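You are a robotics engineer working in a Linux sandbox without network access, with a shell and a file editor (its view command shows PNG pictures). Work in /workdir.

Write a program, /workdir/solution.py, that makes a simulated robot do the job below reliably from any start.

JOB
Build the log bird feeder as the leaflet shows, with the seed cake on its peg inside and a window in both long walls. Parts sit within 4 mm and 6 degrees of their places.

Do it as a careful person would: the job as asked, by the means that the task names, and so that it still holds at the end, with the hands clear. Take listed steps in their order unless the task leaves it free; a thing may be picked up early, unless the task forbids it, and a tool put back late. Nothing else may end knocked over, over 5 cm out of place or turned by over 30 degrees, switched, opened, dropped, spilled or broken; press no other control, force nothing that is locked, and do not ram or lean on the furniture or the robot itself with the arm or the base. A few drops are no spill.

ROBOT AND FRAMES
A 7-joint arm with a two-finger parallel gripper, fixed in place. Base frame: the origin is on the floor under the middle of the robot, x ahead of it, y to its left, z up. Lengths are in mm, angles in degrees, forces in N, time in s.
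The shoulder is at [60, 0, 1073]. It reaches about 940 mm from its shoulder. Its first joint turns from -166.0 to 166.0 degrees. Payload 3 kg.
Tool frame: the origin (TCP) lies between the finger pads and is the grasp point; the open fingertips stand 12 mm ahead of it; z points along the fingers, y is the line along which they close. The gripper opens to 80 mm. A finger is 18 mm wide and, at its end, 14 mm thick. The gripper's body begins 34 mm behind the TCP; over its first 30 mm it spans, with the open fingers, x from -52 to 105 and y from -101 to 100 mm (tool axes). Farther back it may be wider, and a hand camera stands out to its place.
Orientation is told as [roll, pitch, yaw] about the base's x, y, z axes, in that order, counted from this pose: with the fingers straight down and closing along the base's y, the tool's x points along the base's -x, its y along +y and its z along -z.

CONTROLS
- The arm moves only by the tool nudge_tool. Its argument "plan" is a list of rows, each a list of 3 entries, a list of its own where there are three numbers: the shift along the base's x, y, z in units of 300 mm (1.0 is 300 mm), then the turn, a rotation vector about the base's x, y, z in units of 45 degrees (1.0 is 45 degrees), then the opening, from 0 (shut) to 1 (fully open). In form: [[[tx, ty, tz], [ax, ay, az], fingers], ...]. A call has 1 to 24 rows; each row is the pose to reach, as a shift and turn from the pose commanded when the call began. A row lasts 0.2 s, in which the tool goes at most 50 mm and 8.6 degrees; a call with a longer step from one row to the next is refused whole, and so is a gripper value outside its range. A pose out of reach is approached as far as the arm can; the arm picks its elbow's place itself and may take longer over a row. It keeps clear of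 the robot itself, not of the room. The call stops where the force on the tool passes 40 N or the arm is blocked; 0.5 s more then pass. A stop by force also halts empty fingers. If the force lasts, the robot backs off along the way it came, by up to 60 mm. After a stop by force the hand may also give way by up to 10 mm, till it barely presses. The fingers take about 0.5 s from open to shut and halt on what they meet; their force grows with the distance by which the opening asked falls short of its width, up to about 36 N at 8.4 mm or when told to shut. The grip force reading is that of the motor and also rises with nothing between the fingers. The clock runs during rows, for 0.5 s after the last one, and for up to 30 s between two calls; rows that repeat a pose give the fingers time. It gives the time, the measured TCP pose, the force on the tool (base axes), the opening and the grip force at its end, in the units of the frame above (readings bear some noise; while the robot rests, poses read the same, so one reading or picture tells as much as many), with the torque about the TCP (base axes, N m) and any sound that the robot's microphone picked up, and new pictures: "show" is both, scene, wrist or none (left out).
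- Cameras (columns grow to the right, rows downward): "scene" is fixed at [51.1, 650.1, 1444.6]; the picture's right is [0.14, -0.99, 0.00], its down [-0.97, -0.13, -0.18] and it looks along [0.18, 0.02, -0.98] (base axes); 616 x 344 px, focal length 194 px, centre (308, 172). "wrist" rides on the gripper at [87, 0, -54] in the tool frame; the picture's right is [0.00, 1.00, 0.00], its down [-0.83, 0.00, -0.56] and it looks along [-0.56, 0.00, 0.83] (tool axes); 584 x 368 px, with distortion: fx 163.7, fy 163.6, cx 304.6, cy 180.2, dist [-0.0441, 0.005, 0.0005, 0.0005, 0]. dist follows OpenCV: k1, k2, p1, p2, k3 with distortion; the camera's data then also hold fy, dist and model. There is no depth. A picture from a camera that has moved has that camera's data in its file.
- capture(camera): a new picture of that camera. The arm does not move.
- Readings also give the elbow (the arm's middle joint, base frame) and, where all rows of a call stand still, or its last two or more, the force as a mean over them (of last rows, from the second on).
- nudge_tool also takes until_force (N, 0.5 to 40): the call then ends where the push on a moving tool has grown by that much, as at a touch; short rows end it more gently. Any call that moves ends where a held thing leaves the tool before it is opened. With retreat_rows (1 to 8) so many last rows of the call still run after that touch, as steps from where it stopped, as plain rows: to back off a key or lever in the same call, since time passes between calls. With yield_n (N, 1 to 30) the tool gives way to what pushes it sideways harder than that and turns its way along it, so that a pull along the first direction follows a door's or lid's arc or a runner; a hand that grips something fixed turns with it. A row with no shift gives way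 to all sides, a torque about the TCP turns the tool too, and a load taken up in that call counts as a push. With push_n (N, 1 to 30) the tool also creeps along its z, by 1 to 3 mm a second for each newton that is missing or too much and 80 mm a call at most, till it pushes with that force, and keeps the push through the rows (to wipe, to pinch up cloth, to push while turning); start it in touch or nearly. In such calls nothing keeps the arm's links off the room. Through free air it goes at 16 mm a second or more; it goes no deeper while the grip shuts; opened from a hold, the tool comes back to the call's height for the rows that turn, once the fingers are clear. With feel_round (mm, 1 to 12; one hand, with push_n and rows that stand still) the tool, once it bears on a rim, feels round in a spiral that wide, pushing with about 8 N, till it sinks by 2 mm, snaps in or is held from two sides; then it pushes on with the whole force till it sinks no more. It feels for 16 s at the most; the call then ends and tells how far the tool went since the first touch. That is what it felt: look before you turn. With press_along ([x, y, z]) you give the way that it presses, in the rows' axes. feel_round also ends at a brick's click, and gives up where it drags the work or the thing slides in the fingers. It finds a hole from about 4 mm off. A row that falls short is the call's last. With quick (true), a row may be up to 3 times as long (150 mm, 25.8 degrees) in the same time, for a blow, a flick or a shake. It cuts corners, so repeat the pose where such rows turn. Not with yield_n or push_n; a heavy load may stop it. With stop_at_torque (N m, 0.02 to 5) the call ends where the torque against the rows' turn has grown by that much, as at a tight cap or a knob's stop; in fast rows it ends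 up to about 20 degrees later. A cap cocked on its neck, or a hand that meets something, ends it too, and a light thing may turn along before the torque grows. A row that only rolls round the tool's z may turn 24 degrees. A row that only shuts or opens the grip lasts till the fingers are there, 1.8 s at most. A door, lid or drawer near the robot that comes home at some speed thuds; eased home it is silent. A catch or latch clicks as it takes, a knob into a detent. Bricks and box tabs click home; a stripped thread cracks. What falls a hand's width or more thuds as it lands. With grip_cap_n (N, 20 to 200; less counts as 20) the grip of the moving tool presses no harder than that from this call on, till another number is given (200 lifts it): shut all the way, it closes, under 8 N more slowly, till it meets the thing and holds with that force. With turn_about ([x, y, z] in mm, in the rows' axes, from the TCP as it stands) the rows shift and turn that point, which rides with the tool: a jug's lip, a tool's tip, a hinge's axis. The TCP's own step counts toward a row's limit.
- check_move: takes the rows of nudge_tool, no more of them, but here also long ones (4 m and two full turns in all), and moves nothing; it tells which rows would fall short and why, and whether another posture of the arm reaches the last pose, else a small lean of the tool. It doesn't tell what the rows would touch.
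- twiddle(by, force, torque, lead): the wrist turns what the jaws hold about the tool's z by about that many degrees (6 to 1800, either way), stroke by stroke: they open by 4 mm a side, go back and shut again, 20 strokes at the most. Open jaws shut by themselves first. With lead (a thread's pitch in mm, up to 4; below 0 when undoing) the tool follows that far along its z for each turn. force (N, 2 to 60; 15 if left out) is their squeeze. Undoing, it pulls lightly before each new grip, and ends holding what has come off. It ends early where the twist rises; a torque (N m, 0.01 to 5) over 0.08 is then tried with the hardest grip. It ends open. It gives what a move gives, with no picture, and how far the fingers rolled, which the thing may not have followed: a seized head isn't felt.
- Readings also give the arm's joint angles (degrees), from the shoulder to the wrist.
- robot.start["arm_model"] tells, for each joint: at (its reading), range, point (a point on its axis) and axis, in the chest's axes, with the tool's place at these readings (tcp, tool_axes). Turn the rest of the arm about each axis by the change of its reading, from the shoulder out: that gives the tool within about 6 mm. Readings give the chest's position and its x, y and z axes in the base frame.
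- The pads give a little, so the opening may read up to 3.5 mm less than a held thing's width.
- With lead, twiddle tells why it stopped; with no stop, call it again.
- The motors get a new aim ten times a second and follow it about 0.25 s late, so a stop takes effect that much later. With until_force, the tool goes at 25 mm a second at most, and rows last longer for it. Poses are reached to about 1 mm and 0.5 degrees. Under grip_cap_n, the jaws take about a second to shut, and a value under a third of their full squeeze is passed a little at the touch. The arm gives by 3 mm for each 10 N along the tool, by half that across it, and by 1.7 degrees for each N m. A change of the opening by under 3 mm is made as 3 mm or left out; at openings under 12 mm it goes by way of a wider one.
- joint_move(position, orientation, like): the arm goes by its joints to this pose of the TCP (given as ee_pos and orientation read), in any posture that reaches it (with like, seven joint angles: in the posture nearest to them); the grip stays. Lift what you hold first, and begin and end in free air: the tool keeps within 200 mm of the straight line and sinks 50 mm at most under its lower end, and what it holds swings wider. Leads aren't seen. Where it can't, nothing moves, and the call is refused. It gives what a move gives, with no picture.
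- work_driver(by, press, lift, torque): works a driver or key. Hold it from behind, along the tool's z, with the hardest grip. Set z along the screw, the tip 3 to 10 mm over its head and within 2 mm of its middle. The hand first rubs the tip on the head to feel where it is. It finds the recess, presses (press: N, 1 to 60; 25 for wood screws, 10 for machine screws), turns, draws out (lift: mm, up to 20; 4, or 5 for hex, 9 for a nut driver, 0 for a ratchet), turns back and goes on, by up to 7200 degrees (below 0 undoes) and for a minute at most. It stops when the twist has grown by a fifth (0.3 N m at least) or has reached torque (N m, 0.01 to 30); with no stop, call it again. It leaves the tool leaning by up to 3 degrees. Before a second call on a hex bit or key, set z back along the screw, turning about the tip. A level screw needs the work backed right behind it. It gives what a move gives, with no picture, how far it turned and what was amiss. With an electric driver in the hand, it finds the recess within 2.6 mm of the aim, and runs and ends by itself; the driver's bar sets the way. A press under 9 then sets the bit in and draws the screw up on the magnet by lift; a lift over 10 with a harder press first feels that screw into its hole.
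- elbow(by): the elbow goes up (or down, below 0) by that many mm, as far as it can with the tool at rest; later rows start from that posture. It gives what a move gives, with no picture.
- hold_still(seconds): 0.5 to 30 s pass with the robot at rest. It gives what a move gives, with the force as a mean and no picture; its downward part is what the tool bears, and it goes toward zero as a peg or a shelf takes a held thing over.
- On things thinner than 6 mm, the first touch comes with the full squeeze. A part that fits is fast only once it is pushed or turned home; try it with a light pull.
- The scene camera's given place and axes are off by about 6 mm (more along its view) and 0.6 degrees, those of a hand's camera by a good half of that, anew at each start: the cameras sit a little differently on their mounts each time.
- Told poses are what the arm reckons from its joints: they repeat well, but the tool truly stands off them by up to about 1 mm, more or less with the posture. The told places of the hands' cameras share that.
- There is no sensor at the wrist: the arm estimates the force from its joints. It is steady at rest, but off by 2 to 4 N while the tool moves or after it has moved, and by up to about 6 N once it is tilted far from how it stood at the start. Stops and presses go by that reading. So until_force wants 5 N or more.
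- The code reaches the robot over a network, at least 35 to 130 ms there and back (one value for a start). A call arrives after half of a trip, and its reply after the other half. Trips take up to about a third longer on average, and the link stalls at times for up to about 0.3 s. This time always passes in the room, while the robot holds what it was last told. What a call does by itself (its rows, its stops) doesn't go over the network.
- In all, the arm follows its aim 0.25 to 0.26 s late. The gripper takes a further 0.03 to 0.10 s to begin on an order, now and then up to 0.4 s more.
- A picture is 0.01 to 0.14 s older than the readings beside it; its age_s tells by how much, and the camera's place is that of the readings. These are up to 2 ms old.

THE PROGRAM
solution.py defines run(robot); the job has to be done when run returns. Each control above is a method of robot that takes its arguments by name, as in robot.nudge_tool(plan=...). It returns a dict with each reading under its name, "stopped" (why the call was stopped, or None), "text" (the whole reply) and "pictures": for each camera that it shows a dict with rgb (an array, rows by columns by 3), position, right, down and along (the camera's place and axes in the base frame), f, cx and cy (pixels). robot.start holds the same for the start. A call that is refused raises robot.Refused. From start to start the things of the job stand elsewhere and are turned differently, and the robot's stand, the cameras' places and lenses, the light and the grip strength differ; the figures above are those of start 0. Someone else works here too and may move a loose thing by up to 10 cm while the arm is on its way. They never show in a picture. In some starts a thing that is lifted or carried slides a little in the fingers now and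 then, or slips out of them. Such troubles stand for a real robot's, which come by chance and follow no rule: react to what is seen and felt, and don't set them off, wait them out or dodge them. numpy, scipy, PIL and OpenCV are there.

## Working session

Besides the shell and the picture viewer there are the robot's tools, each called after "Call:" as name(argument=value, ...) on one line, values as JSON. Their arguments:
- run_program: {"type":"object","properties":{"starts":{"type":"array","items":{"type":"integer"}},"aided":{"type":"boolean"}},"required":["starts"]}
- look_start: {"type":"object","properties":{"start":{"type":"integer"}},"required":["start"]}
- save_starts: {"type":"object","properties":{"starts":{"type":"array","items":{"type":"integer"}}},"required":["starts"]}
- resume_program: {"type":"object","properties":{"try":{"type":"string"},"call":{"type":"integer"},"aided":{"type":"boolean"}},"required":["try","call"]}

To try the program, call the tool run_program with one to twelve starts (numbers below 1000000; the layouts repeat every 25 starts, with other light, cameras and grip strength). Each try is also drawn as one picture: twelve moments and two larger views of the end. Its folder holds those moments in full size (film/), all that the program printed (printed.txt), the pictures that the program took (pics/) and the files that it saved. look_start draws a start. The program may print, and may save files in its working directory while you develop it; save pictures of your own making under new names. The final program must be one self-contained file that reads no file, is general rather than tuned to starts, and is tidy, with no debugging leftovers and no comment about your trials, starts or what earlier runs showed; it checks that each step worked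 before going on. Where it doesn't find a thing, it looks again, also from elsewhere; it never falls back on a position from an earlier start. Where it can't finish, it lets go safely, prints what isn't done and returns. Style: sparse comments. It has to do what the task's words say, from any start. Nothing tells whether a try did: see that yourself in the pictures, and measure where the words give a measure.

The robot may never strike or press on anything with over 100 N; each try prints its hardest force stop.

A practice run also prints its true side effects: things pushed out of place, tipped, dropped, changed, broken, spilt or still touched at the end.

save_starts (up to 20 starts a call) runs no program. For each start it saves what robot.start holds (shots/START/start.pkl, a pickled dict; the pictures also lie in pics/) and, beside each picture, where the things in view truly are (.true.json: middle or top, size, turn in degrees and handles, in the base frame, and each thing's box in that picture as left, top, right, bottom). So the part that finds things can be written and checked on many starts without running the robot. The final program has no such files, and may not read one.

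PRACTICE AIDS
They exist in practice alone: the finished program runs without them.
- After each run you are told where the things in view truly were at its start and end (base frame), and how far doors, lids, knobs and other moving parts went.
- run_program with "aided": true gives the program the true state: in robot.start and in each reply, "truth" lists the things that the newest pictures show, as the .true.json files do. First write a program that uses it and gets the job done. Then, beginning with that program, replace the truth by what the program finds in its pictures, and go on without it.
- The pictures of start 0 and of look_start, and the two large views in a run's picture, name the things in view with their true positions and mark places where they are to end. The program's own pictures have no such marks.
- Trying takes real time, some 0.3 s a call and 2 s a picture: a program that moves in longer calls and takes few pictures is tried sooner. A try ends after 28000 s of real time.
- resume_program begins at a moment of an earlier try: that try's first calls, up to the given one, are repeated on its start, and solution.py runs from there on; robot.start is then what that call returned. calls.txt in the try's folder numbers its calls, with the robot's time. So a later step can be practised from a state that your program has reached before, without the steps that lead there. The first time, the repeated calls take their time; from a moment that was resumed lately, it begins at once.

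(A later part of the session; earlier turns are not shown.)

```bash
cd /workdir; cat src/b_vision.py
```

```text
# ---------------------------------------------------------------- pictures

CAMERA = np.array([86.6, 0, -53.7])
PADS = np.array([(4.4, 45.5, 1.6), (4.4, -45.5, 1.6)])
TONES = np.array([[0.267, 0.267, 0.267], [1, 0, -1], [1, -1, 0]], np.float32)


def finger_solids(width, pad=0.0):
    solids = []
    for d in (1, -1):
        inner = width / 2 - pad
        outer = width / 2 + pad
        solids.append(box((-9 - pad, 9 + pad), (d * inner, d * (outer + 14.5)), (-6.5 - pad, 12 + pad)))
        solids.append(box((-10 - pad, 10 + pad), (d * (inner + 4), d * (outer + 26.5)), (-36, -5))
                      + [plane((0, d * 18, 11), (0, d * (outer + 15.5), -6))])
    return solids


class Blocker(Shape):
    """A shape that only ever stands in the way."""

    def __init__(self, solids, low, high):
        self.solids, self.low, self.high = [np.array(s, float) for s in solids], np.array(low), np.array(high)


class View:
    """A picture of the hand camera; `mount` holds the shared correction of the camera's place."""

    def __init__(self, picture, tool, width, mount):
        self.lens, self.mount = {k: v for k, v in picture.items() if k != "rgb"}, mount
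        axes = np.array([picture[k] for k in ("right", "down", "along")]).T
        self.told = shift(*picture["position"])
        self.told[:3, :3] = Rotation.from_matrix(axes).as_matrix()
        self.tool = moved(tool, self.told[:3, 3] - apply(tool, CAMERA))
        self.image = cv2.GaussianBlur(picture["rgb"].astype(np.int16) * 64, (0, 0), 0.6)
        self.hand = Blocker(finger_solids(width, 1.5) + [box((-24, 24), (-110, 110), (-100, -33))],
                            (-25, -110, -100), (25, 110, 15))

    @property
    def pose(self):
        return self.told @ self.mount

    @property
    def eye(self):
        return self.pose[:3, 3]

    def project(self, points):
        p = self.lens
        local = apply(inv(self.pose), points)
        depth = np.maximum(local[..., 2], 1e-3)
        x, y = np.clip(local[..., 0] / depth, -3, 3), np.clip(local[..., 1] / depth, -3, 3)
        k1, k2, p1, p2, k3 = p.get("dist", np.zeros(5))
        r2 = x * x + y * y
        scale = 1 + r2 * (k1 + r2 * (k2 + r2 * k3))
        return np.stack([(x * scale + 2 * p1 * x * y + p2 * (r2 + 2 * x * x)) * p["f"] + p["cx"],
                         (y * scale + p1 * (r2 + 2 * y * y) + 2 * p2 * x * y) * p.get("fy", p["f"]) + p["cy"]], -1)

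    def framed(self, pixels, border=5):
        rows, columns = self.image.shape[:2]
        x, y = pixels[..., 0], pixels[..., 1]
        return (x > border) & (y > border) & (x < columns - 1 - border) & (y < rows - 1 - border)

    def sees(self, points, bodies=()):
        """Which points lie in the picture, hidden neither by the hand nor by the bodies."""
        seen = np.nonzero(self.framed(self.project(points)))[0]
        for shape, pose in [(self.hand, self.tool)] + [(b.shape, b.pose) for b in bodies]:
            back = inv(pose)
            seen = seen[~shape.hides(apply(back, points[seen]), apply(back, self.eye))]
        return seen

    def colours(self, pixels, how=cv2.INTER_LINEAR):
        return cv2.remap(self.image, pixels.astype(np.float32), None, how) / np.float32(64)

    def overlook(self, points):
        """The colours at a grid of points, and how steeply they are seen; 0 where they aren't."""
        pixels, rays = self.project(points), self.eye - points
        fingertips = self.project(apply(self.tool, (11, 0, 14)))[1] - 4
        steepness = rays[..., 2] / np.sqrt(np.einsum("...a,...a", rays, rays))
        return self.colours(pixels), np.float32(steepness * (self.framed(pixels, 2) & (pixels[..., 1] < fingertips)))

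    def edge_strength(self, pixels, normals, reach):
        """The picture's gradient across each edge point, in half pixels out to `reach`."""
        steps = np.arange(-np.ceil(reach) - 1, np.ceil(reach) + 1.1, 0.5)
        line = pixels[:, None] + steps[:, None] * normals[:, None]
        side = 0.8 * normals[:, None, ::-1] * (1, -1)
        profile = sum(self.colours(line + d * side, cv2.INTER_CUBIC) for d in (1, -1)) @ TONES.T / 2
        return steps[1:-1], norm(profile[:, 2:] - profile[:, :-2])

    def find_edges(self, pixels, normals, reach):
        steps, strength = self.edge_strength(pixels, normals, reach)
        inner = strength[:, 1:-1]
        peaks = np.where((inner >= strength[:, :-2]) & (inner > strength[:, 2:]), inner, 0)
        best = (np.sqrt(peaks) * np.exp(-(steps[1:-1] / reach) ** 2)).argmax(1)
        rows = np.arange(len(best))
        a, b, c = (strength[rows, best + k] for k in range(3))
        return steps[best + 1] + 0.5 * np.clip(0.5 * (a - c) / np.minimum(a - 2 * b + c, -1e-6), -1, 1), peaks[rows, best]


class Part:
    def __init__(self, kind, pose):
        self.kind, self.pose, self.score = kind, pose, 0.0
        self.step = self.slot = None
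        self.propped = self.doubtful = False

    @property
    def shape(self):
        return SHAPES[self.kind]

    @property
    def middle(self):
        return apply(self.pose, self.shape.middle)

    @property
    def skin(self):
        return apply(self.pose, self.shape.skin)

    @property
    def standing(self):
        return abs(self.pose[2, 0]) > 0.9

    def near(self, others, margin=60):
        return [o for o in others if o is not self and norm(o.middle - self.middle) < o.shape.radius + self.shape.radius + margin]


def visible_edges(part, view, others):
    shape = part.shape
    towards = apply(inv(part.pose), view.eye) - shape.points
    outline = ((shape.left * towards).sum(1) > 0) != ((shape.right * towards).sum(1) > 0)
    chosen = np.nonzero(outline | ~shape.rounded)[0]
    return chosen[view.sees(apply(part.pose, shape.points[chosen]), [part] + part.near(others))]


def edge_geometry(part, view, chosen):
    """Edge points, their pixels and normals in the picture, and pixels moved per mm along each base axis."""
    points = apply(part.pose, part.shape.points[chosen])
    pixels = view.project(points)
    rates = (view.project(points[:, None] + 0.05 * np.eye(3)) - pixels[:, None]) / 0.05
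    along = np.einsum("na,nab->nb", part.shape.along[chosen] @ part.pose[:3, :3].T, rates)
    normals = along[:, ::-1] * (-1, 1) / (norm(along)[:, None] + 1e-9)
    return points, pixels, normals, np.einsum("nab,nb->na", rates, normals)


def edge_terms(part, view, chosen, reach):
    points, pixels, normals, rates = edge_geometry(part, view, chosen)
    error, strength = view.find_edges(pixels, normals, reach)
    weight = np.minimum(strength / 14, 1) ** 2 * np.maximum(1 - (error / reach) ** 2, 0) ** 2 / (1 + (error / (0.35 * reach)) ** 2)
    return points, rates, error, weight


def twist_rates(points, rates, centre):
    return np.hstack([rates, np.radians(np.cross(points - centre, rates))])


FLAT, PROPPED = np.array([20, 20, 1e-3, 1e-3, 1e-3, 20]), np.array([20, 20, 4, 4, 4, 20])


def fit(parts, views, others=(), reaches=(4, 3, 2, 1.5), slack=FLAT, axes=np.eye(3)):
    """Moves the parts as one onto their edges in the pictures; `slack` is their freedom along and about `axes`."""
    basis = np.kron(np.eye(2), axes)
    stiffness = basis @ np.diag(1 / np.asarray(slack, float) ** 2) @ basis.T
    total = np.zeros(6)
    for i, reach in enumerate(reaches):
        if i == 0 or reach >= 3 and len(parts) == 1 or i == len(reaches) - 2:
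            seen = [(part, view, visible_edges(part, view, [*parts, *others])) for part in parts for view in views]
        lhs, rhs, middle = stiffness.copy(), -stiffness @ total, parts[0].middle
        for part, view, chosen in seen:
            if len(chosen):
                points, rates, error, weight = edge_terms(part, view, chosen, reach)
                jacobian = twist_rates(points, rates, middle)
                lhs += jacobian.T @ (jacobian * weight[:, None])
                rhs += jacobian.T @ (weight * error)
        step = np.linalg.solve(lhs, rhs)
        total += step
        for part in parts:
            part.pose = shift(*middle + step[:3]) @ turn(step[3:]) @ shift(*-middle) @ part.pose


def locate_camera(views):
    """A first guess of the camera's place on its mount, from where the dark pads of the open fingers show."""
    view, spots = views[0], []
    pads, brightest = apply(view.tool, PADS), np.max([v.image[..., 1] for v in views], axis=0)
    for x, y in view.project(pads).astype(int):
        window = brightest[y - 40:y + 40, x - 50:x + 50]
        _, _, stats, centres = cv2.connectedComponentsWithStats(np.uint8(window < 0.7 * window.min() + 0.3 * np.median(window)))
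        spots.append(centres[1 + stats[1:, cv2.CC_STAT_AREA].argmax()] + (x - 50, y - 40))

    def misfit(place):
        view.mount[:3, 3] = place
        return (view.project(pads) - spots).ravel()

    misfit(least_squares(misfit, np.zeros(3)).x)


def calibrate(parts, views, table, reaches, stiffness=0.3):
    """Fits the camera's mount, the table's height and the parts lying on it together; returns that height."""
    mount, place = views[0].mount, shift(*views[0].mount[:3, 3])
    prior = np.repeat([stiffness, 20 + 10 * stiffness], 3)
    for i, reach in enumerate(reaches):
        if i % 2 == 0:
            seen = [(k, view, visible_edges(part, view, parts)) for k, part in enumerate(parts) for view in views
                    if norm(part.middle - view.eye) < 2.2 * (view.eye[2] - table)]
        size = 7 + 3 * len(parts)
        lhs, rhs = np.eye(size) * 0.01, np.zeros(size)
        lhs[:6, :6] += np.diag(prior)
        rhs[:6] -= prior * np.concatenate(gap(place, mount))
        for k, view, chosen in seen:
            if len(chosen):
                points, rates, error, weight = edge_terms(parts[k], view, chosen, reach)
                camera = -twist_rates(points, rates, view.eye) @ np.kron(np.eye(2), view.pose[:3, :3])
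                jacobian = np.hstack([camera, twist_rates(points, rates, parts[k].middle)[:, [2, 0, 1, 5]]])
                index = np.r_[:7, 7 + 3 * k:10 + 3 * k]
                lhs[np.ix_(index, index)] += jacobian.T @ (jacobian * weight[:, None])
                rhs[index] += jacobian.T @ (weight * error)
        step = np.linalg.solve(lhs, rhs)
        mount[:] = mount @ shift(*step[:3]) @ turn(step[3:6])
        table += step[6]
        for part, (dx, dy, yaw) in zip(parts, step[7:].reshape(-1, 3)):
            middle = part.middle
            part.pose = shift(*middle + (dx, dy, step[6])) @ turn(Z, yaw) @ shift(*-middle) @ part.pose
    return table


# ---------------------------------------------------------------- finding parts

# Hue and its tolerance, then the ranges of saturation and of brightness, all relative to the table's mat.
HUES = {PALE: (57, 9, (0.33, 1.2), (-0.5, 1)), BOARD: (56, 9, (0.36, 1.2), (-0.6, 0.6)), RUST: (42, 9, (0.42, 1.6), (-1.6, 0.35)),
        DARK: (42, 20, (0.15, 0.5), (-1.5, -0.1)), SEED: (66, 10, (0.22, 0.8), (-0.3, 1)), RED: (4, 18, (0.5, 3), (-2.5, 0)),
        GREEN: (130, 35, (0.25, 2), (-2, 0.2)), MAT: (0, 1e4, (-1, 0.03), (-1, 1)), PAPER: (50, 25, (0.14, 0.3), (0, 1))}
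CELL = 3.0
SHADE = 0.8
HOUSE, FOUND, SURE = 0.2, 0.3, 0.55  # the least evidence for the house, for a part, and for a part beyond doubt


def tint(rgb, mat):
    logs = np.log(np.maximum(rgb, 4) / mat).astype(np.float32)
    red, blue = logs[..., 0] - logs[..., 1], logs[..., 2] - logs[..., 1]
    return np.degrees(np.arctan2(-blue, red)), np.hypot(red, blue), logs[..., 1]


def likeness(tints, hue, shade=0.0):
    angle, saturation, brightness = tints
    centre, spread, (dull, vivid), (dim, bright) = HUES[hue]
    outside = (np.maximum(np.maximum(dull - saturation, saturation - vivid), 0) / 0.07) ** 2
    outside += (np.maximum(np.maximum(dim - shade - brightness, brightness - bright), 0) / 0.2) ** 2
    return np.exp(-outside - (wrap(angle - centre) / spread) ** 4 / 2)


def resting(kind, roll=0, pitch=0):
    """The part's pose when it lies at the origin, rolled about its length or stood on end."""
    pose = turn(Y, pitch) @ turn(X, roll)
    corners = apply(pose, SHAPES[kind].corners)
    middle = apply(pose, SHAPES[kind].middle)
    return shift(-middle[0], -middle[1], -corners[:, 2].min()) @ pose


def grid(low, high, height, cell):
    x, y = np.meshgrid(*(np.arange(a, b, cell) for a, b in zip(low, high)))
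    return np.dstack([x, y, np.full(x.shape, height)])


class Mosaic:
    """The table from above, put together from the views that look at each spot most steeply."""

    def __init__(self, views, low, high, height, cell=CELL):
        self.low, self.cell, self.points = np.array(low, float), cell, grid(low, high, height, cell)
        self.rgb, self.steepness = np.zeros(self.points.shape, np.float32), np.zeros(self.points.shape[:2], np.float32)
        total = self.steepness + np.float32(1e-20)
        for view in views:
            rows, columns = self.cells(view.eye + np.outer((-1.7, 1.7), X + Y) * (view.eye[2] - height))
            window = np.s_[rows[0]:rows[1] + 1, columns[0]:columns[1] + 1]
            rgb, steepness = view.overlook(self.points[window])
            weight = steepness ** 14
            self.rgb[window] += rgb * weight[..., None]
            total[window] += weight
            self.steepness[window] = np.maximum(self.steepness[window], steepness)
        self.rgb /= total[..., None]

    def covered(self, parts, margin):
        """The cells within `margin` of the parts' outlines."""
        mask = np.zeros(self.rgb.shape[:2], np.uint8)
        for part in parts:
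            corners = (apply(part.pose, part.shape.corners)[:, :2] - self.low) / self.cell
            cv2.fillConvexPoly(mask, cv2.convexHull(np.round(corners * 16).astype(np.int32)), 1, shift=4)
        return cv2.distanceTransform(1 - mask, cv2.DIST_L2, 5) <= margin / self.cell

    def cells(self, points):
        index = np.round((np.asarray(points)[..., :2] - self.low) / self.cell).astype(int)
        return np.clip(index[..., 1], 0, len(self.rgb) - 1), np.clip(index[..., 0], 0, self.rgb.shape[1] - 1)


def footprint_kernels(shape, pose):
    """For each colour of the part's top, a kernel that rewards it inside and punishes it around."""
    half = int(shape.radius / CELL) + 5
    top = np.full((2 * half + 1,) * 2, -1)
    spots = apply(pose, shape.spots)
    upward = np.nonzero(shape.normals @ pose[2, :3] > 0.3)[0]
    for k in upward[np.argsort(spots[upward, 2])]:
        column, row = np.round(spots[k, :2] / CELL).astype(int) + half
        top[row - 1:row + 2, column - 1:column + 2] = shape.hues[k]
    outline = cv2.convexHull(np.round((apply(pose, shape.corners)[:, :2] / CELL + half) * 16).astype(np.int32))
    body = cv2.fillConvexPoly(np.zeros(top.shape, np.uint8), outline, 1, shift=4)
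    ring = (cv2.dilate(body, np.ones((7, 7))) - cv2.dilate(body, np.ones((3, 3)))).astype(np.float32)
    ring[:, ~body.any(0)] *= body.sum(1).max() / body.sum(0).max() / 2 + 0.5
    kernels = {hue: ((top == hue) & (body > 0)).astype(np.float32) for hue in set(top[body > 0]) - {-1}}
< truncated lines 307-351 >
...] + part.near(others))]
    return spots[facing], part.shape.hues[facing]


def colour_share(parts, views, others, mat):
    """The share of the parts' faces that show their colours."""
    matches = [[0]]
    for part, view in itertools.product(parts, views):
        spots, hues = visible_faces(part, view, [*parts, *others])
        if len(spots):
            tints = tint(view.colours(view.project(spots)[None])[0], mat)
            matches += [likeness(tints, hue, SHADE)[hues == hue] for hue in set(hues)]
    return float(np.concatenate(matches).mean())


def evidence(parts, views, others, mat):
    return edge_share(parts, views, others) * colour_share(parts, views, others, mat)


def nearest_views(views, point, count):
    views = [v for v in views if len(v.sees(point + 20 * np.array([X, -X, Y, -Y]))) > 2]
    return sorted(views, key=lambda v: norm(v.eye - point))[:count]


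def overlap(a, b):
    return bool(a.near([b], 0)) and (b.shape.distance(apply(inv(b.pose) @ a.pose, a.shape.spots)) < 1.5).mean() > 0.08


def refit(part, views, others, mat):
    """Fits a loose part to the views and scores it."""
    scale = max([1] + [300 / norm(v.eye - part.middle) for v in views])
    slack = (PROPPED if part.propped or part.standing else FLAT) * (1, 1, 1, 1, 1, 1e-4 if part.kind == "cake" else 1)
    fit([part], views, others, (4 * scale, 3 * scale, 3, 2, 1.5), slack)
    part.score = evidence([part], views, others, mat)
    return part


def settle(part, views, others, mat):
    return refit(part, nearest_views(views, part.middle, 3), others, mat)


def prop(part, others, table):
    """Lifts a part that lies on the table onto the others in its way, to the line that bears its middle highest."""
    xs = np.linspace(-1, 1, 20) * part.shape.high[0]
    points = (np.vstack([p.skin for p in others]) - (*part.middle[:2], table)) @ turn(Z, heading(part.pose[:, 0]))[:3, :3]
    points = points[abs(points[:, 1]) < 7]
    tops = np.array([points[abs(points[:, 0] - x) < 4.5, 2].max(initial=0) for x in xs])
    slopes = (tops[10:] - tops[:10, None]) / (xs[10:] - xs[:10, None])
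    heights = tops[10:] - slopes * xs[10:]
    tilt = np.degrees(np.arctan(slopes.flat[heights.argmax()]))
    part.pose, part.propped = moved(part.pose, heights.max() * Z, tilt * np.cross(part.pose[:3, 0], Z)), True
    return part


def guesses(family, spot, yaw, table):
    for kind, roll in family:
        for flip in (0, 180) if kind in ("floor", "roof half") or roll % 180 else (0,):
            yield Part(kind, shift(spot[0], spot[1], table) @ turn(Z, yaw + flip) @ resting(kind, roll))


def freedom(part, views, others, table, mat):
    """The share of the ground just round the part that shows no unknown wood."""
    outline = np.vstack([part.skin[::25] * (1, 1, 0) + (dx, dy, table) for dx in (-10, 10) for dy in (-10, 10)])
    pixels = [(view, view.project(outline[view.sees(outline, [part] + part.near(others))])) for view in nearest_views(views, part.middle, 3)]
    return np.concatenate([[1]] + [warmth(view.colours(seen[None])[0], mat) < 0.42 for view, seen in pixels if len(seen)]).mean()


def tell_window(part, views, others, mat):
    """Settles on which side a window log is cut out, by what shows through it; it stays doubtful if the views don't tell."""
    wood = {}
    for kind, z in (("notch-up log", 21.5), ("notch-down log", 2.5)):
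        gap_points, shares = np.array(list(itertools.product(np.linspace(-22, 22, 9), (-4, 0, 4), [z]))), [[0.5] * 6]
        for view in nearest_views(views, part.middle, 8):
            eye = apply(inv(part.pose), view.eye)
            beyond = gap_points + 40 * (gap_points - eye) / norm(gap_points - eye)[:, None]
            clear = apply(part.pose, gap_points[~np.any([SHAPES[kind].hides(beyond + d * Y, eye) for d in (1.5, -1.5)], axis=0)])
            pixels = view.project(clear[view.sees(clear, part.near(others))])
            shares += [likeness(tint(view.colours(pixels[None])[0], mat), RUST, SHADE)] if len(pixels) else []
        wood[kind] = np.concatenate(shares).mean()
    part.doubtful = np.ptp(list(wood.values())) < 0.35
    part.kind = part.kind if part.doubtful else min(wood, key=wood.get)


def identify(part, family, views, others, table, mat):
    """The member of the family that fits best about where this part lies."""
    tried = []
    for nudge in ((0, 0), (0, 7), (0, -7), (10, 0), (-10, 0), (0, 13), (0, -13)):
        yaw = heading(part.pose[:, 0])
        for guess in guesses(family, part.middle + turn(Z, yaw)[:3, :2] @ nudge, yaw, table):
            tried.append(settle(prop(guess, others, table) if part.propped else guess, views, others, mat))
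        best = max(tried, key=lambda p: p.score)
        if best.score > SURE:
            break
        part = best if best.score > FOUND else part
    if best.score < SURE:
        best.score *= min(freedom(best, views, others, table, mat) / 0.9, 1) ** 4
    if piece(best.kind) == "window log":
        tell_window(best, views, others, mat)
    return best


def distinct(parts, known):
    """The best of the parts first, without those that stand in another's place."""
    kept = []
    for part in sorted(parts, key=lambda p: -p.score):
        if not any(overlap(part, p) or overlap(p, part) for p in [*kept, *known]):
            kept.append(part)
    return kept


def candidates(kind, roll, count, views, low, high, table, mat, known, lift=0):
    """Spots and headings where the colours of a part show, if it lies this high over the table."""
    shape, rest = SHAPES[kind], resting(kind, roll)
    extent = np.ptp(apply(rest, shape.corners), axis=0)
    mosaic = Mosaic(views, low, high, table + lift + (10 if kind == "roof half" else min(0.7 * extent[2], 24)))
    kernels, tints, unclaimed = footprint_kernels(shape, rest), tint(mosaic.rgb, mat), ~mosaic.covered(known, 3)
    maps = {hue: likeness(tints, hue) * np.maximum(unclaimed, 0.5 * (lift > 0)) for hue in kernels}
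    yaws = [0] if kind == "cake" else np.arange(0, 360 if kind in ("floor", "roof half") or roll % 180 else 180, 4)
    return best_matches(mosaic, maps, kernels, yaws, count, extent * (0.5, 0.8, 0))


def detect(family, count, views, low, high, table, mat, known=(), least=0.2, lifts=(0,)):
    """Finds up to `count` parts on the table or, with lifts, on the known ones; a family lists look-alikes as (kind, roll)."""
    found = []
    for (kind, roll), lift in itertools.product(family, lifts):
        for spot, yaw in candidates(kind, roll, 2 * count + 2, views, low, high, table, mat, known, lift) if roll % 90 == 0 else ():
            found += [settle(prop(p, known, table) if lift else p, views, known, mat) for p in guesses([(kind, roll)], spot, yaw, table)]
    chosen = distinct([p for p in found if p.score > least / 5], known)[:count + 4]
    for k, part in enumerate(chosen):
        others = [p for p in chosen if p is not part and p.score > FOUND / 2] + list(known)
        chosen[k] = identify(part, family, views, others, table, mat)
    return distinct([p for p in chosen if p.score > least], known)[:count]


def trace(part, views, others, mat):
    """A part that was left standing on end, wherever the pictures show it best near there."""
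    offsets, spots = grid((-120, -120), (121, 121), 0, 4).reshape(-1, 3), apply(part.pose, part.shape.spots[::8])
    match = sum(likeness(tint(v.colours(v.project(spots + offsets[:, None])), mat), part.shape.hues[0], SHADE).mean(1) for v in views)
    middle = part.middle + offsets[np.argmax(match - norm(offsets) / 1e3)]
    trials = [Part(part.kind, shift(*middle) @ turn(Z, yaw) @ shift(*-part.middle) @ part.pose) for yaw in range(-45, 46, 15)]
    return max((refit(trial, views, others, mat) for trial in trials), key=lambda p: p.score)


def fit_house(house, moves, views, others, mat):
    """The evidence for the house and its parts as fitted, from the best of the moves."""
    trials = [[Part(p.kind, move @ p.pose) for p in house] for move in moves]
    for trial in trials:
        fit(trial, views, trial[0].near(others), (6, 4, 2.5, 1.5), (3, 3, 0.3, 1e-3, 1e-3, 2))
    return max(((evidence(trial, views, others, mat), trial) for trial in trials), key=lambda pair: pair[0])


def fit_seat(kind, seat, views, others, mat):
    """A part as it sits in its seat, or on top of it, or leans there."""
    trials = []
    for height, pitch, roll in ((0, 0, 0), (6, 0, 0), (3, 3, 0), (3, -3, 0), (1, 0, 10), (1, 0, -10), (2.5, 0, 20), (2.5, 0, -20)):
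        trial = Part(kind, moved(seat, height * Z) @ shift(z=10) @ turn(Y, pitch) @ turn(X, roll) @ shift(z=-10))
        fit([trial], views, others, (5, 3, 2, 1.5), (2, 2, 2, 1, 2, 1), seat[:3, :3])
        trial.score = evidence([trial], views, others, mat)
        trials.append(trial)
    return max(trials, key=lambda p: p.score + 0.05 * (p is trials[0]))


def house_moves(house, view, others, mat, count):
    """Shifts and turns on the table that bring the house's colours to where the picture shows them, the best first."""
    centre, floor, options = house[0].middle, house[0].shape, []
    tints = tint(view.image / np.float32(64), mat)
    maps = np.array([cv2.GaussianBlur(likeness(tints, hue, SHADE), (0, 0), 2) for hue in range(len(HUES))])
    offsets = grid((-132, -132), (133, 133), 0, 6).reshape(-1, 3)
    rim = np.array([(x, y, 0) for x, y in itertools.product(*np.linspace(floor.low - 9, floor.high + 9, 16).T[:2])])
    rim = rim[floor.distance(rim) > 8]
    for yaw in range(-60, 61, 5):
        spin = shift(*centre) @ turn(Z, yaw) @ shift(*-centre)
        turned = [Part(p.kind, spin @ p.pose) for p in house]
        spots, hues = map(np.concatenate, zip(*(visible_faces(p, view, turned + others) for p in turned)))
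        around = apply(turned[0].pose, rim)
        around, every = around[view.sees(around, turned + others)], len(spots) // 150 + 1
        spots, hues = np.vstack([spots[::every], around]), np.concatenate([hues[::every], np.full(len(around), MAT)])
        pixels = view.project(spots + offsets[:, None])
        x, y = np.moveaxis(np.int32(pixels * view.framed(pixels)[..., None]), -1, 0)
        scores = maps[hues, y, x].mean(1)
        options.append((scores.max(), shift(*offsets[scores.argmax()]) @ spin))
    return [move for _, move in sorted(options, key=lambda option: -option[0])[:count]]


def find_leaflet(views, low, high, table, mat, facing):
    """The leaflet, in a list; it stands like a tent and is found by its lower edge on the mat."""
    mosaic = Mosaic(views, low, high, table + 5)
    maps = {hue: likeness(tint(mosaic.rgb, mat), hue) for hue in (PAPER, MAT)}
    x, y = np.meshgrid(*[np.arange(-80, 81) * CELL] * 2)
    sheet = (abs(x) < 210) & (y > 0) & (y < 40)
    around = (abs(x) < 235) & (y > -20) & (y < 40) & ~sheet
    sheet, around = np.float32(sheet / sheet.sum()), np.float32(around / around.sum())
    kernels = {PAPER: sheet - around, MAT: around - sheet}
    for spot, yaw in best_matches(mosaic, maps, kernels, facing - 90 + np.arange(-60, 61, 2), 1, (0, 0), 0.8):
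        leaflet = Part("leaflet", shift(*spot, table) @ turn(Z, yaw))
        fit([leaflet], sorted(views, key=lambda v: norm(v.eye - leaflet.pose[:3, 3]))[:5], reaches=(6, 4, 3, 2))
        return [leaflet]
    return []


class Ground:
    """The extent of the mat, and points that outline unknown things on it."""

    def __init__(self, views, low, high, table, mat, known):
        self.mosaic = Mosaic(views, low, high, table, 6.0)
        claimed = np.any([self.mosaic.covered([p], np.clip(0.6 * p.shape.high[2], 12, 30)) for p in known], axis=0)
        bare = (likeness(tint(self.mosaic.rgb, mat), MAT) > 0.5) & (self.mosaic.steepness > 0.6)
        _, labels = cv2.connectedComponents(cv2.erode(np.uint8(bare), np.ones((3, 3))))
        beside = labels[self.mosaic.covered(known[:1], 60) & (labels > 0)]
        outline = cv2.convexHull(cv2.findNonZero(np.uint8(labels == np.bincount(beside, minlength=2).argmax())))
        self.mat = cv2.fillConvexPoly(np.zeros_like(labels, np.uint8), outline, 1) > 0
        heights, misfits = np.r_[8:80:8, 80:280:20], []
        solid = unknown = self.mat & ~claimed
        for height in heights:
            rgb, steepness = map(np.array, zip(*(view.overlook(np.resize(self.mosaic.points[solid] + height * Z, (solid.sum() // 500 + 1, 500, 3)))
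                                                 for view in views)))
            rgb, seen = rgb.reshape(len(views), -1, 3)[:, :solid.sum()], steepness.reshape(len(views), -1)[:, :solid.sum()] > 0.45
            colours, spread, filled = np.log(rgb + 10), np.full(solid.shape, 0.4), solid.copy()
            colours -= (colours * seen[..., None]).sum(0) / (seen.sum(0)[..., None] + 1e-6)
            spread[solid] = np.minimum(((norm(colours) * seen).sum(0) + 0.05) / np.maximum(seen.sum(0) - 1, 0.1), 0.4)
            filled[solid] = ~((likeness(tint(rgb, mat), MAT) > 0.5) & seen).any(0)
            solid, unknown = filled, filled if height == heights[0] else unknown
            misfits.append(np.where(solid, cv2.blur(spread * unknown, (7, 7)), np.inf))
        tops = cv2.dilate(np.float32(heights[np.argmin(misfits, axis=0)] * unknown), np.ones((3, 3)))
        self.clutter = self.mosaic.points[unknown] + np.outer(tops[unknown] + 8, Z)

    def explain(self, part):
        """Forgets the unknown things that were this part."""
        points = apply(inv(part.pose), self.clutter * (1, 1, 0) + part.middle * Z)
        self.clutter = self.clutter[part.shape.distance(points) > 24]

    def holds(self, points):
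        return self.mat[self.mosaic.cells(points)].all(-1)


def warmth(rgb, mat):
    red, _, blue = np.moveaxis(rgb / mat, -1, 0)
    return (red - blue) / (red + 0.16)


def table_height(views, low, high, mat):
    """The height at which the views agree best on the wooden things."""
    def agreement(height):
        rgb, steepness = map(np.array, zip(*(view.overlook(grid(low, high, height, 8.0)) for view in views)))
        seen = steepness > 0.6
        warm = np.clip(warmth(rgb, mat) - 0.23, 0, 0.2) * seen
        pairs = warm.sum(0) ** 2 - (warm ** 2).sum(0)
        return pairs.sum() / (((warm ** 2).sum(0) * (seen.sum(0) - 1)).sum() + 1e-6)

    rough = max(np.arange(560, views[0].eye[2] - 150, 20), key=agreement)
    return max(rough + np.arange(-16, 17, 2), key=agreement) - 10


def find_table(views, low, high):
    """The table's height and the colour of its grey mat; the hand's white body shows the light's colour."""
    grey = np.median([view.image[-8:, 250:350] for view in views], axis=(0, 1, 2)) / 64 * (0.68, 0.73, 0.76)
    table = table_height(views, low, high, grey)
    mosaic = Mosaic(views, low, high, table, 6.0)
    around = cv2.blur(np.float32(warmth(mosaic.rgb, grey) > 0.33), (20, 20)) > 0.15
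    plain = np.vstack([mosaic.rgb[around & (tint(mosaic.rgb, grey)[1] < 0.1) & (mosaic.steepness > 0.6)], grey])
    return table, np.median(plain[plain[:, 1] >= np.percentile(plain[:, 1], 35)], axis=0)
```

```bash
cd /workdir; d=$(ls -d runs/049*464*); sed -n 38,66p $d/calls.txt | cut -c1-200; cd w; cat calls.py; OMP_NUM_THREADS=1 python3 calls.py 049_start464 36 64 | cut -c1-220; cat dev.py
```

```text
38 56.2 s nudge_tool
39 56.3 s capture
40 85.4 s nudge_tool
41 85.5 s capture
42 87.2 s nudge_tool
43 87.3 s capture
44 89.6 s nudge_tool
45 89.6 s capture
46 92.5 s nudge_tool
47 92.5 s capture
48 94.3 s nudge_tool
49 94.4 s capture
50 97.0 s nudge_tool
51 97.1 s capture
52 98.4 s nudge_tool
53 98.5 s capture
54 100.6 s nudge_tool
55 100.7 s capture
56 102.6 s nudge_tool
57 102.7 s capture
58 109.2 s nudge_tool
59 112.0 s nudge_tool
60 113.3 s nudge_tool
61 115.0 s nudge_tool
62 115.1 s capture
63 134.3 s nudge_tool
64 139.2 s nudge_tool
65 139.3 s capture
66 140.1 s nudge_tool
import sys,pickle,glob,numpy as np
f=glob.glob(f'/workdir/runs/{sys.argv[1]}*')[0]; st,R=pickle.load(open(f+'/replies.pkl','rb'))
for i in range(int(sys.argv[2]),min(int(sys.argv[3]),len(R))+1):
    n,k,o=R[i-1]
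    if n=='capture': print(i,'cap'); continue
    p=k.get('plan'); print(i,n[:5],len(p) if p else '', 'ask %.1f'%(p[-1][2]*80) if p else '', np.round(np.array(p[-1][0])*300,1) if p else '', '->',o.get('t'),o.get('ee_pos'),'w',o.get('width'),'f',o.get('finger_force'),o.get('wrist_force'),(o.get('stopped') or '')[:45])
36 nudge 6 ask 80.0 [ 93.9   1.4 -52.1] -> 52.6 [745.9, 12.1, 844.4] w 80.1 f 0.0 [-0.2, 0.2, 0.5] 
37 cap
38 nudge 14 ask 80.0 [-82.7  38.2  28.2] -> 56.2 [663.3, 50.2, 872.9] w 80.1 f 0.1 [0.7, -0.7, 0.0] 
39 cap
40 nudge 18 ask 80.0 [ -18.  -451.9   18.5] -> 85.4 [644.5, -402.1, 890.6] w 80.1 f 0.1 [-0.9, 1.0, 1.5] 
41 cap
42 nudge 5 ask 80.0 [-132.   119.5   -0.5] -> 87.2 [512.8, -282.2, 890.3] w 80.1 f 0.1 [-0.5, -0.4, 0.9] 
43 cap
44 nudge 8 ask 80.0 [2.825e+02 8.070e+01 1.000e-01] -> 89.6 [796.2, -201.4, 890.3] w 80.1 f 0.0 [-0.3, -0.4, 0.8] 
45 cap
46 nudge 11 ask 80.0 [6.100e+00 4.312e+02 1.000e-01] -> 92.5 [801.8, 229.3, 890.1] w 80.1 f 0.0 [-1.0, 0.5, 0.7] 
47 cap
48 nudge 6 ask 80.0 [-2.272e+02  9.500e+00  1.000e-01] -> 94.3 [574.4, 238.9, 890.2] w 80.1 f 0.0 [-0.8, 0.1, 0.3] 
49 cap
50 nudge 6 ask 80.0 [169.8 131.3  -0.2] -> 97.0 [744.6, 369.2, 890.7] w 80.1 f 0.1 [-0.8, 0.6, 0.2] 
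51 cap
52 nudge 3 ask 80.0 [-30.9  83.5   0.2] -> 98.4 [713.6, 452.1, 890.8] w 80.1 f 0.0 [-1.2, 1.5, 0.9] 
53 cap
54 nudge 4 ask 80.0 [-129.     4.2   -0.2] -> 100.6 [585.5, 457.3, 890.4] w 80.1 f 0.0 [-1.7, 0.5, 1.0] 
55 cap
56 nudge 6 ask 80.0 [-80.4 193.8   0.3] -> 102.6 [505.1, 650.8, 890.1] w 80.1 f 0.2 [-0.1, 0.4, 0.8] 
57 cap
58 nudge 24 ask 80.0 [-7.507e+02 -2.685e+02 -1.000e-01] -> 109.2 [-246.7, 383.2, 890.6] w 80.1 f 0.1 [-1.1, 0.9, 0.1] 
59 nudge 3 ask 80.0 [-29.  -78.4  -0. ] -> 112.0 [-270.3, 321.9, 890.7] w 80.1 f 0.0 [0.5, 0.6, 0.3] 
60 nudge 4 ask 80.0 [  0.    0.  174.3] -> 113.3 [-269.6, 321.8, 1064.7] w 80.1 f 0.0 [-1.1, 1.5, 0.5] 
61 nudge 5 ask 80.0 [  -4.3  -18.1 -174.7] -> 115.0 [-272.1, 314.2, 993.3] w 80.1 f 0.1 [-1.6, 0.0, 1.5] 
62 cap
63 nudge 24 ask 72.0 [643.4 222.9 -84. ] -> 134.3 [371.4, 537.3, 909.3] w 72.0 f 0.0 [-1.1, 0.9, 1.6] 
64 nudge 22 ask 72.0 [ 444.8 -590.6  -97.1] -> 139.2 [816.5, -53.1, 812.5] w 72.0 f 0.0 [0.3, 0.1, 1.8] 


# ======== development harness (not part of the final program)
import sys, types, pickle, time, glob, os, traceback
np.set_printoptions(precision=2, suppress=True, linewidth=220)
_m = types.ModuleType("sol"); _m.__dict__.update(globals()); sys.modules["sol"] = _m
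for _c in list(globals().values()):
    if isinstance(_c, type) and _c.__module__ == __name__: _c.__module__ = "sol"
_log = open("log.txt", "w"); _S = types.SimpleNamespace(calls=0, pics=0, t=0, b=None, rec=[], t0=time.time(), tag="", replies=[])
OPT = dict(w.split("=") for w in open("/workdir/dev.txt").read().split()); START = os.getcwd().split("start")[-1]
def L(*a): print("%4d %4.0f %4.0f" % (_S.calls, _S.t, time.time() - _S.t0), *a, file=_log, flush=True)
def V6(a, b): d = inv(a) @ b; return np.concatenate(gap(np.eye(4), d))
def GD(t):
    r = Rotation.from_matrix((t @ DOWN)[:3, :3]).as_euler("xyz", degrees=True)
    return "at %s dir %s close %s" % (t[:3, 3].round(), t[:3, 2], t[:3, 1])
def strip(o): return {**o, "pictures": {c: {**p, "rgb": None} for c, p in o.get("pictures", {}).items()}}
class Proxy:
    def __init__(s, r): s.r = r; s.start = r.start; s.Refused = r.Refused
    def __getattr__(s, n):
        f = getattr(s.r, n)
        def g(**k):
            o = f(**k); _S.calls += 1; _S.t = o.get("t", _S.t)
            if n == "capture": _S.pics += 1
            if o.get("stopped") and "as much as was asked" not in o["stopped"]: L("STOP", o["stopped"], o["ee_pos"], o["wrist_force"], o["width"])
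            for key in o:
                if "sound" in key or "hear" in key: L("SOUND", o[key])
            if n != "capture": _S.last = o
            _S.replies.append((n, k, strip(o)))
            return o
        return g
def _wrap(cls, name, before=None, after=None):
    f = getattr(cls, name)
    def g(s, *a, **k):
        c = before(s, *a, **k) if before else None
        r = f(s, *a, **k)
        if after: after(s, c, r, *a, **k)
        return r
    setattr(cls, name, g)
def _rec(tag, b, view, part=None):
    _S.rec.append(dict(tag=tag, pic=view.n, tool=view.tool, width=view.w, mount=view.mount.copy(), mat=b.mat, table=b.scene.table,
                       parts=[(p.kind, p.pose.copy(), "me" if p is part else "house" if p in b.scene.house else "loose") for p in b.scene.others(None)]))
def _look(s, c, v): v.n, v.w = _S.pics, s.width
_wrap(Arm, "look", None, _look)
def _checkpoint(b, step):
    st = dict(scene=b.scene, mat=b.mat, arm={k: v for k, v in b.arm.__dict__.items() if k != "robot"}, step=step, calls=_S.calls, t=_S.t)
    pickle.dump(st, open(f"cp_{step}.pkl", "wb")); pickle.dump(_S.rec, open("rec.pkl", "wb")); L("=== STEP", step, STEPS[step][0] if step < len(STEPS) else "end")
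exec(open("/workdir/w/hooks.py").read())
_run = run
def run(robot):
    robot = Proxy(robot); _S.t = robot.start["t"]
    try:
        if robot.start["t"] > 1:
            folder, step = open("/workdir/resume.txt").read().split()
            st = pickle.load(open(f"/workdir/runs/{folder}/cp_{step}.pkl", "rb"))
            def survey(b):
                b.scene, b.mat = st["scene"], st["mat"]; b.arm.__dict__.update(st["arm"]); _S.calls = st["calls"]
            Builder.survey = survey
        elif "skip" in OPT:
            st = pickle.load(open(sorted(f for r in OPT["skip"].split(",") for f in glob.glob(f"/workdir/runs/{r}_start{START}/cp_0.pkl"))[-1], "rb"))
            def survey(b):
                b.scene, b.mat, b.arm.mount = st["scene"], st["mat"], st["arm"]["mount"]
                b.swing(450, heading(b.scene.floor.middle - SHOULDER)); b.arm.straighten(); b.arm.look()
            Builder.survey = survey
        Part.propped = Part.doubtful = False
        if "until" in OPT:
            left = Builder.unfinished
            Builder.unfinished = lambda b: {k: n for k, n in left(b).items() if k <= int(OPT["until"])}
        if "exp" in OPT: exec(open("/workdir/w/" + OPT["exp"]).read(), globals())
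        _run(robot)
    except Exception:
        L(traceback.format_exc()); raise
    finally:
        pickle.dump((strip(robot.start), _S.replies), open("replies.pkl", "wb")); pickle.dump(_S.rec, open("rec.pkl", "wb")); L("END pics", _S.pics)
        print("real %.0f s, %d pictures" % (time.time() - _S.t0, _S.pics))
```

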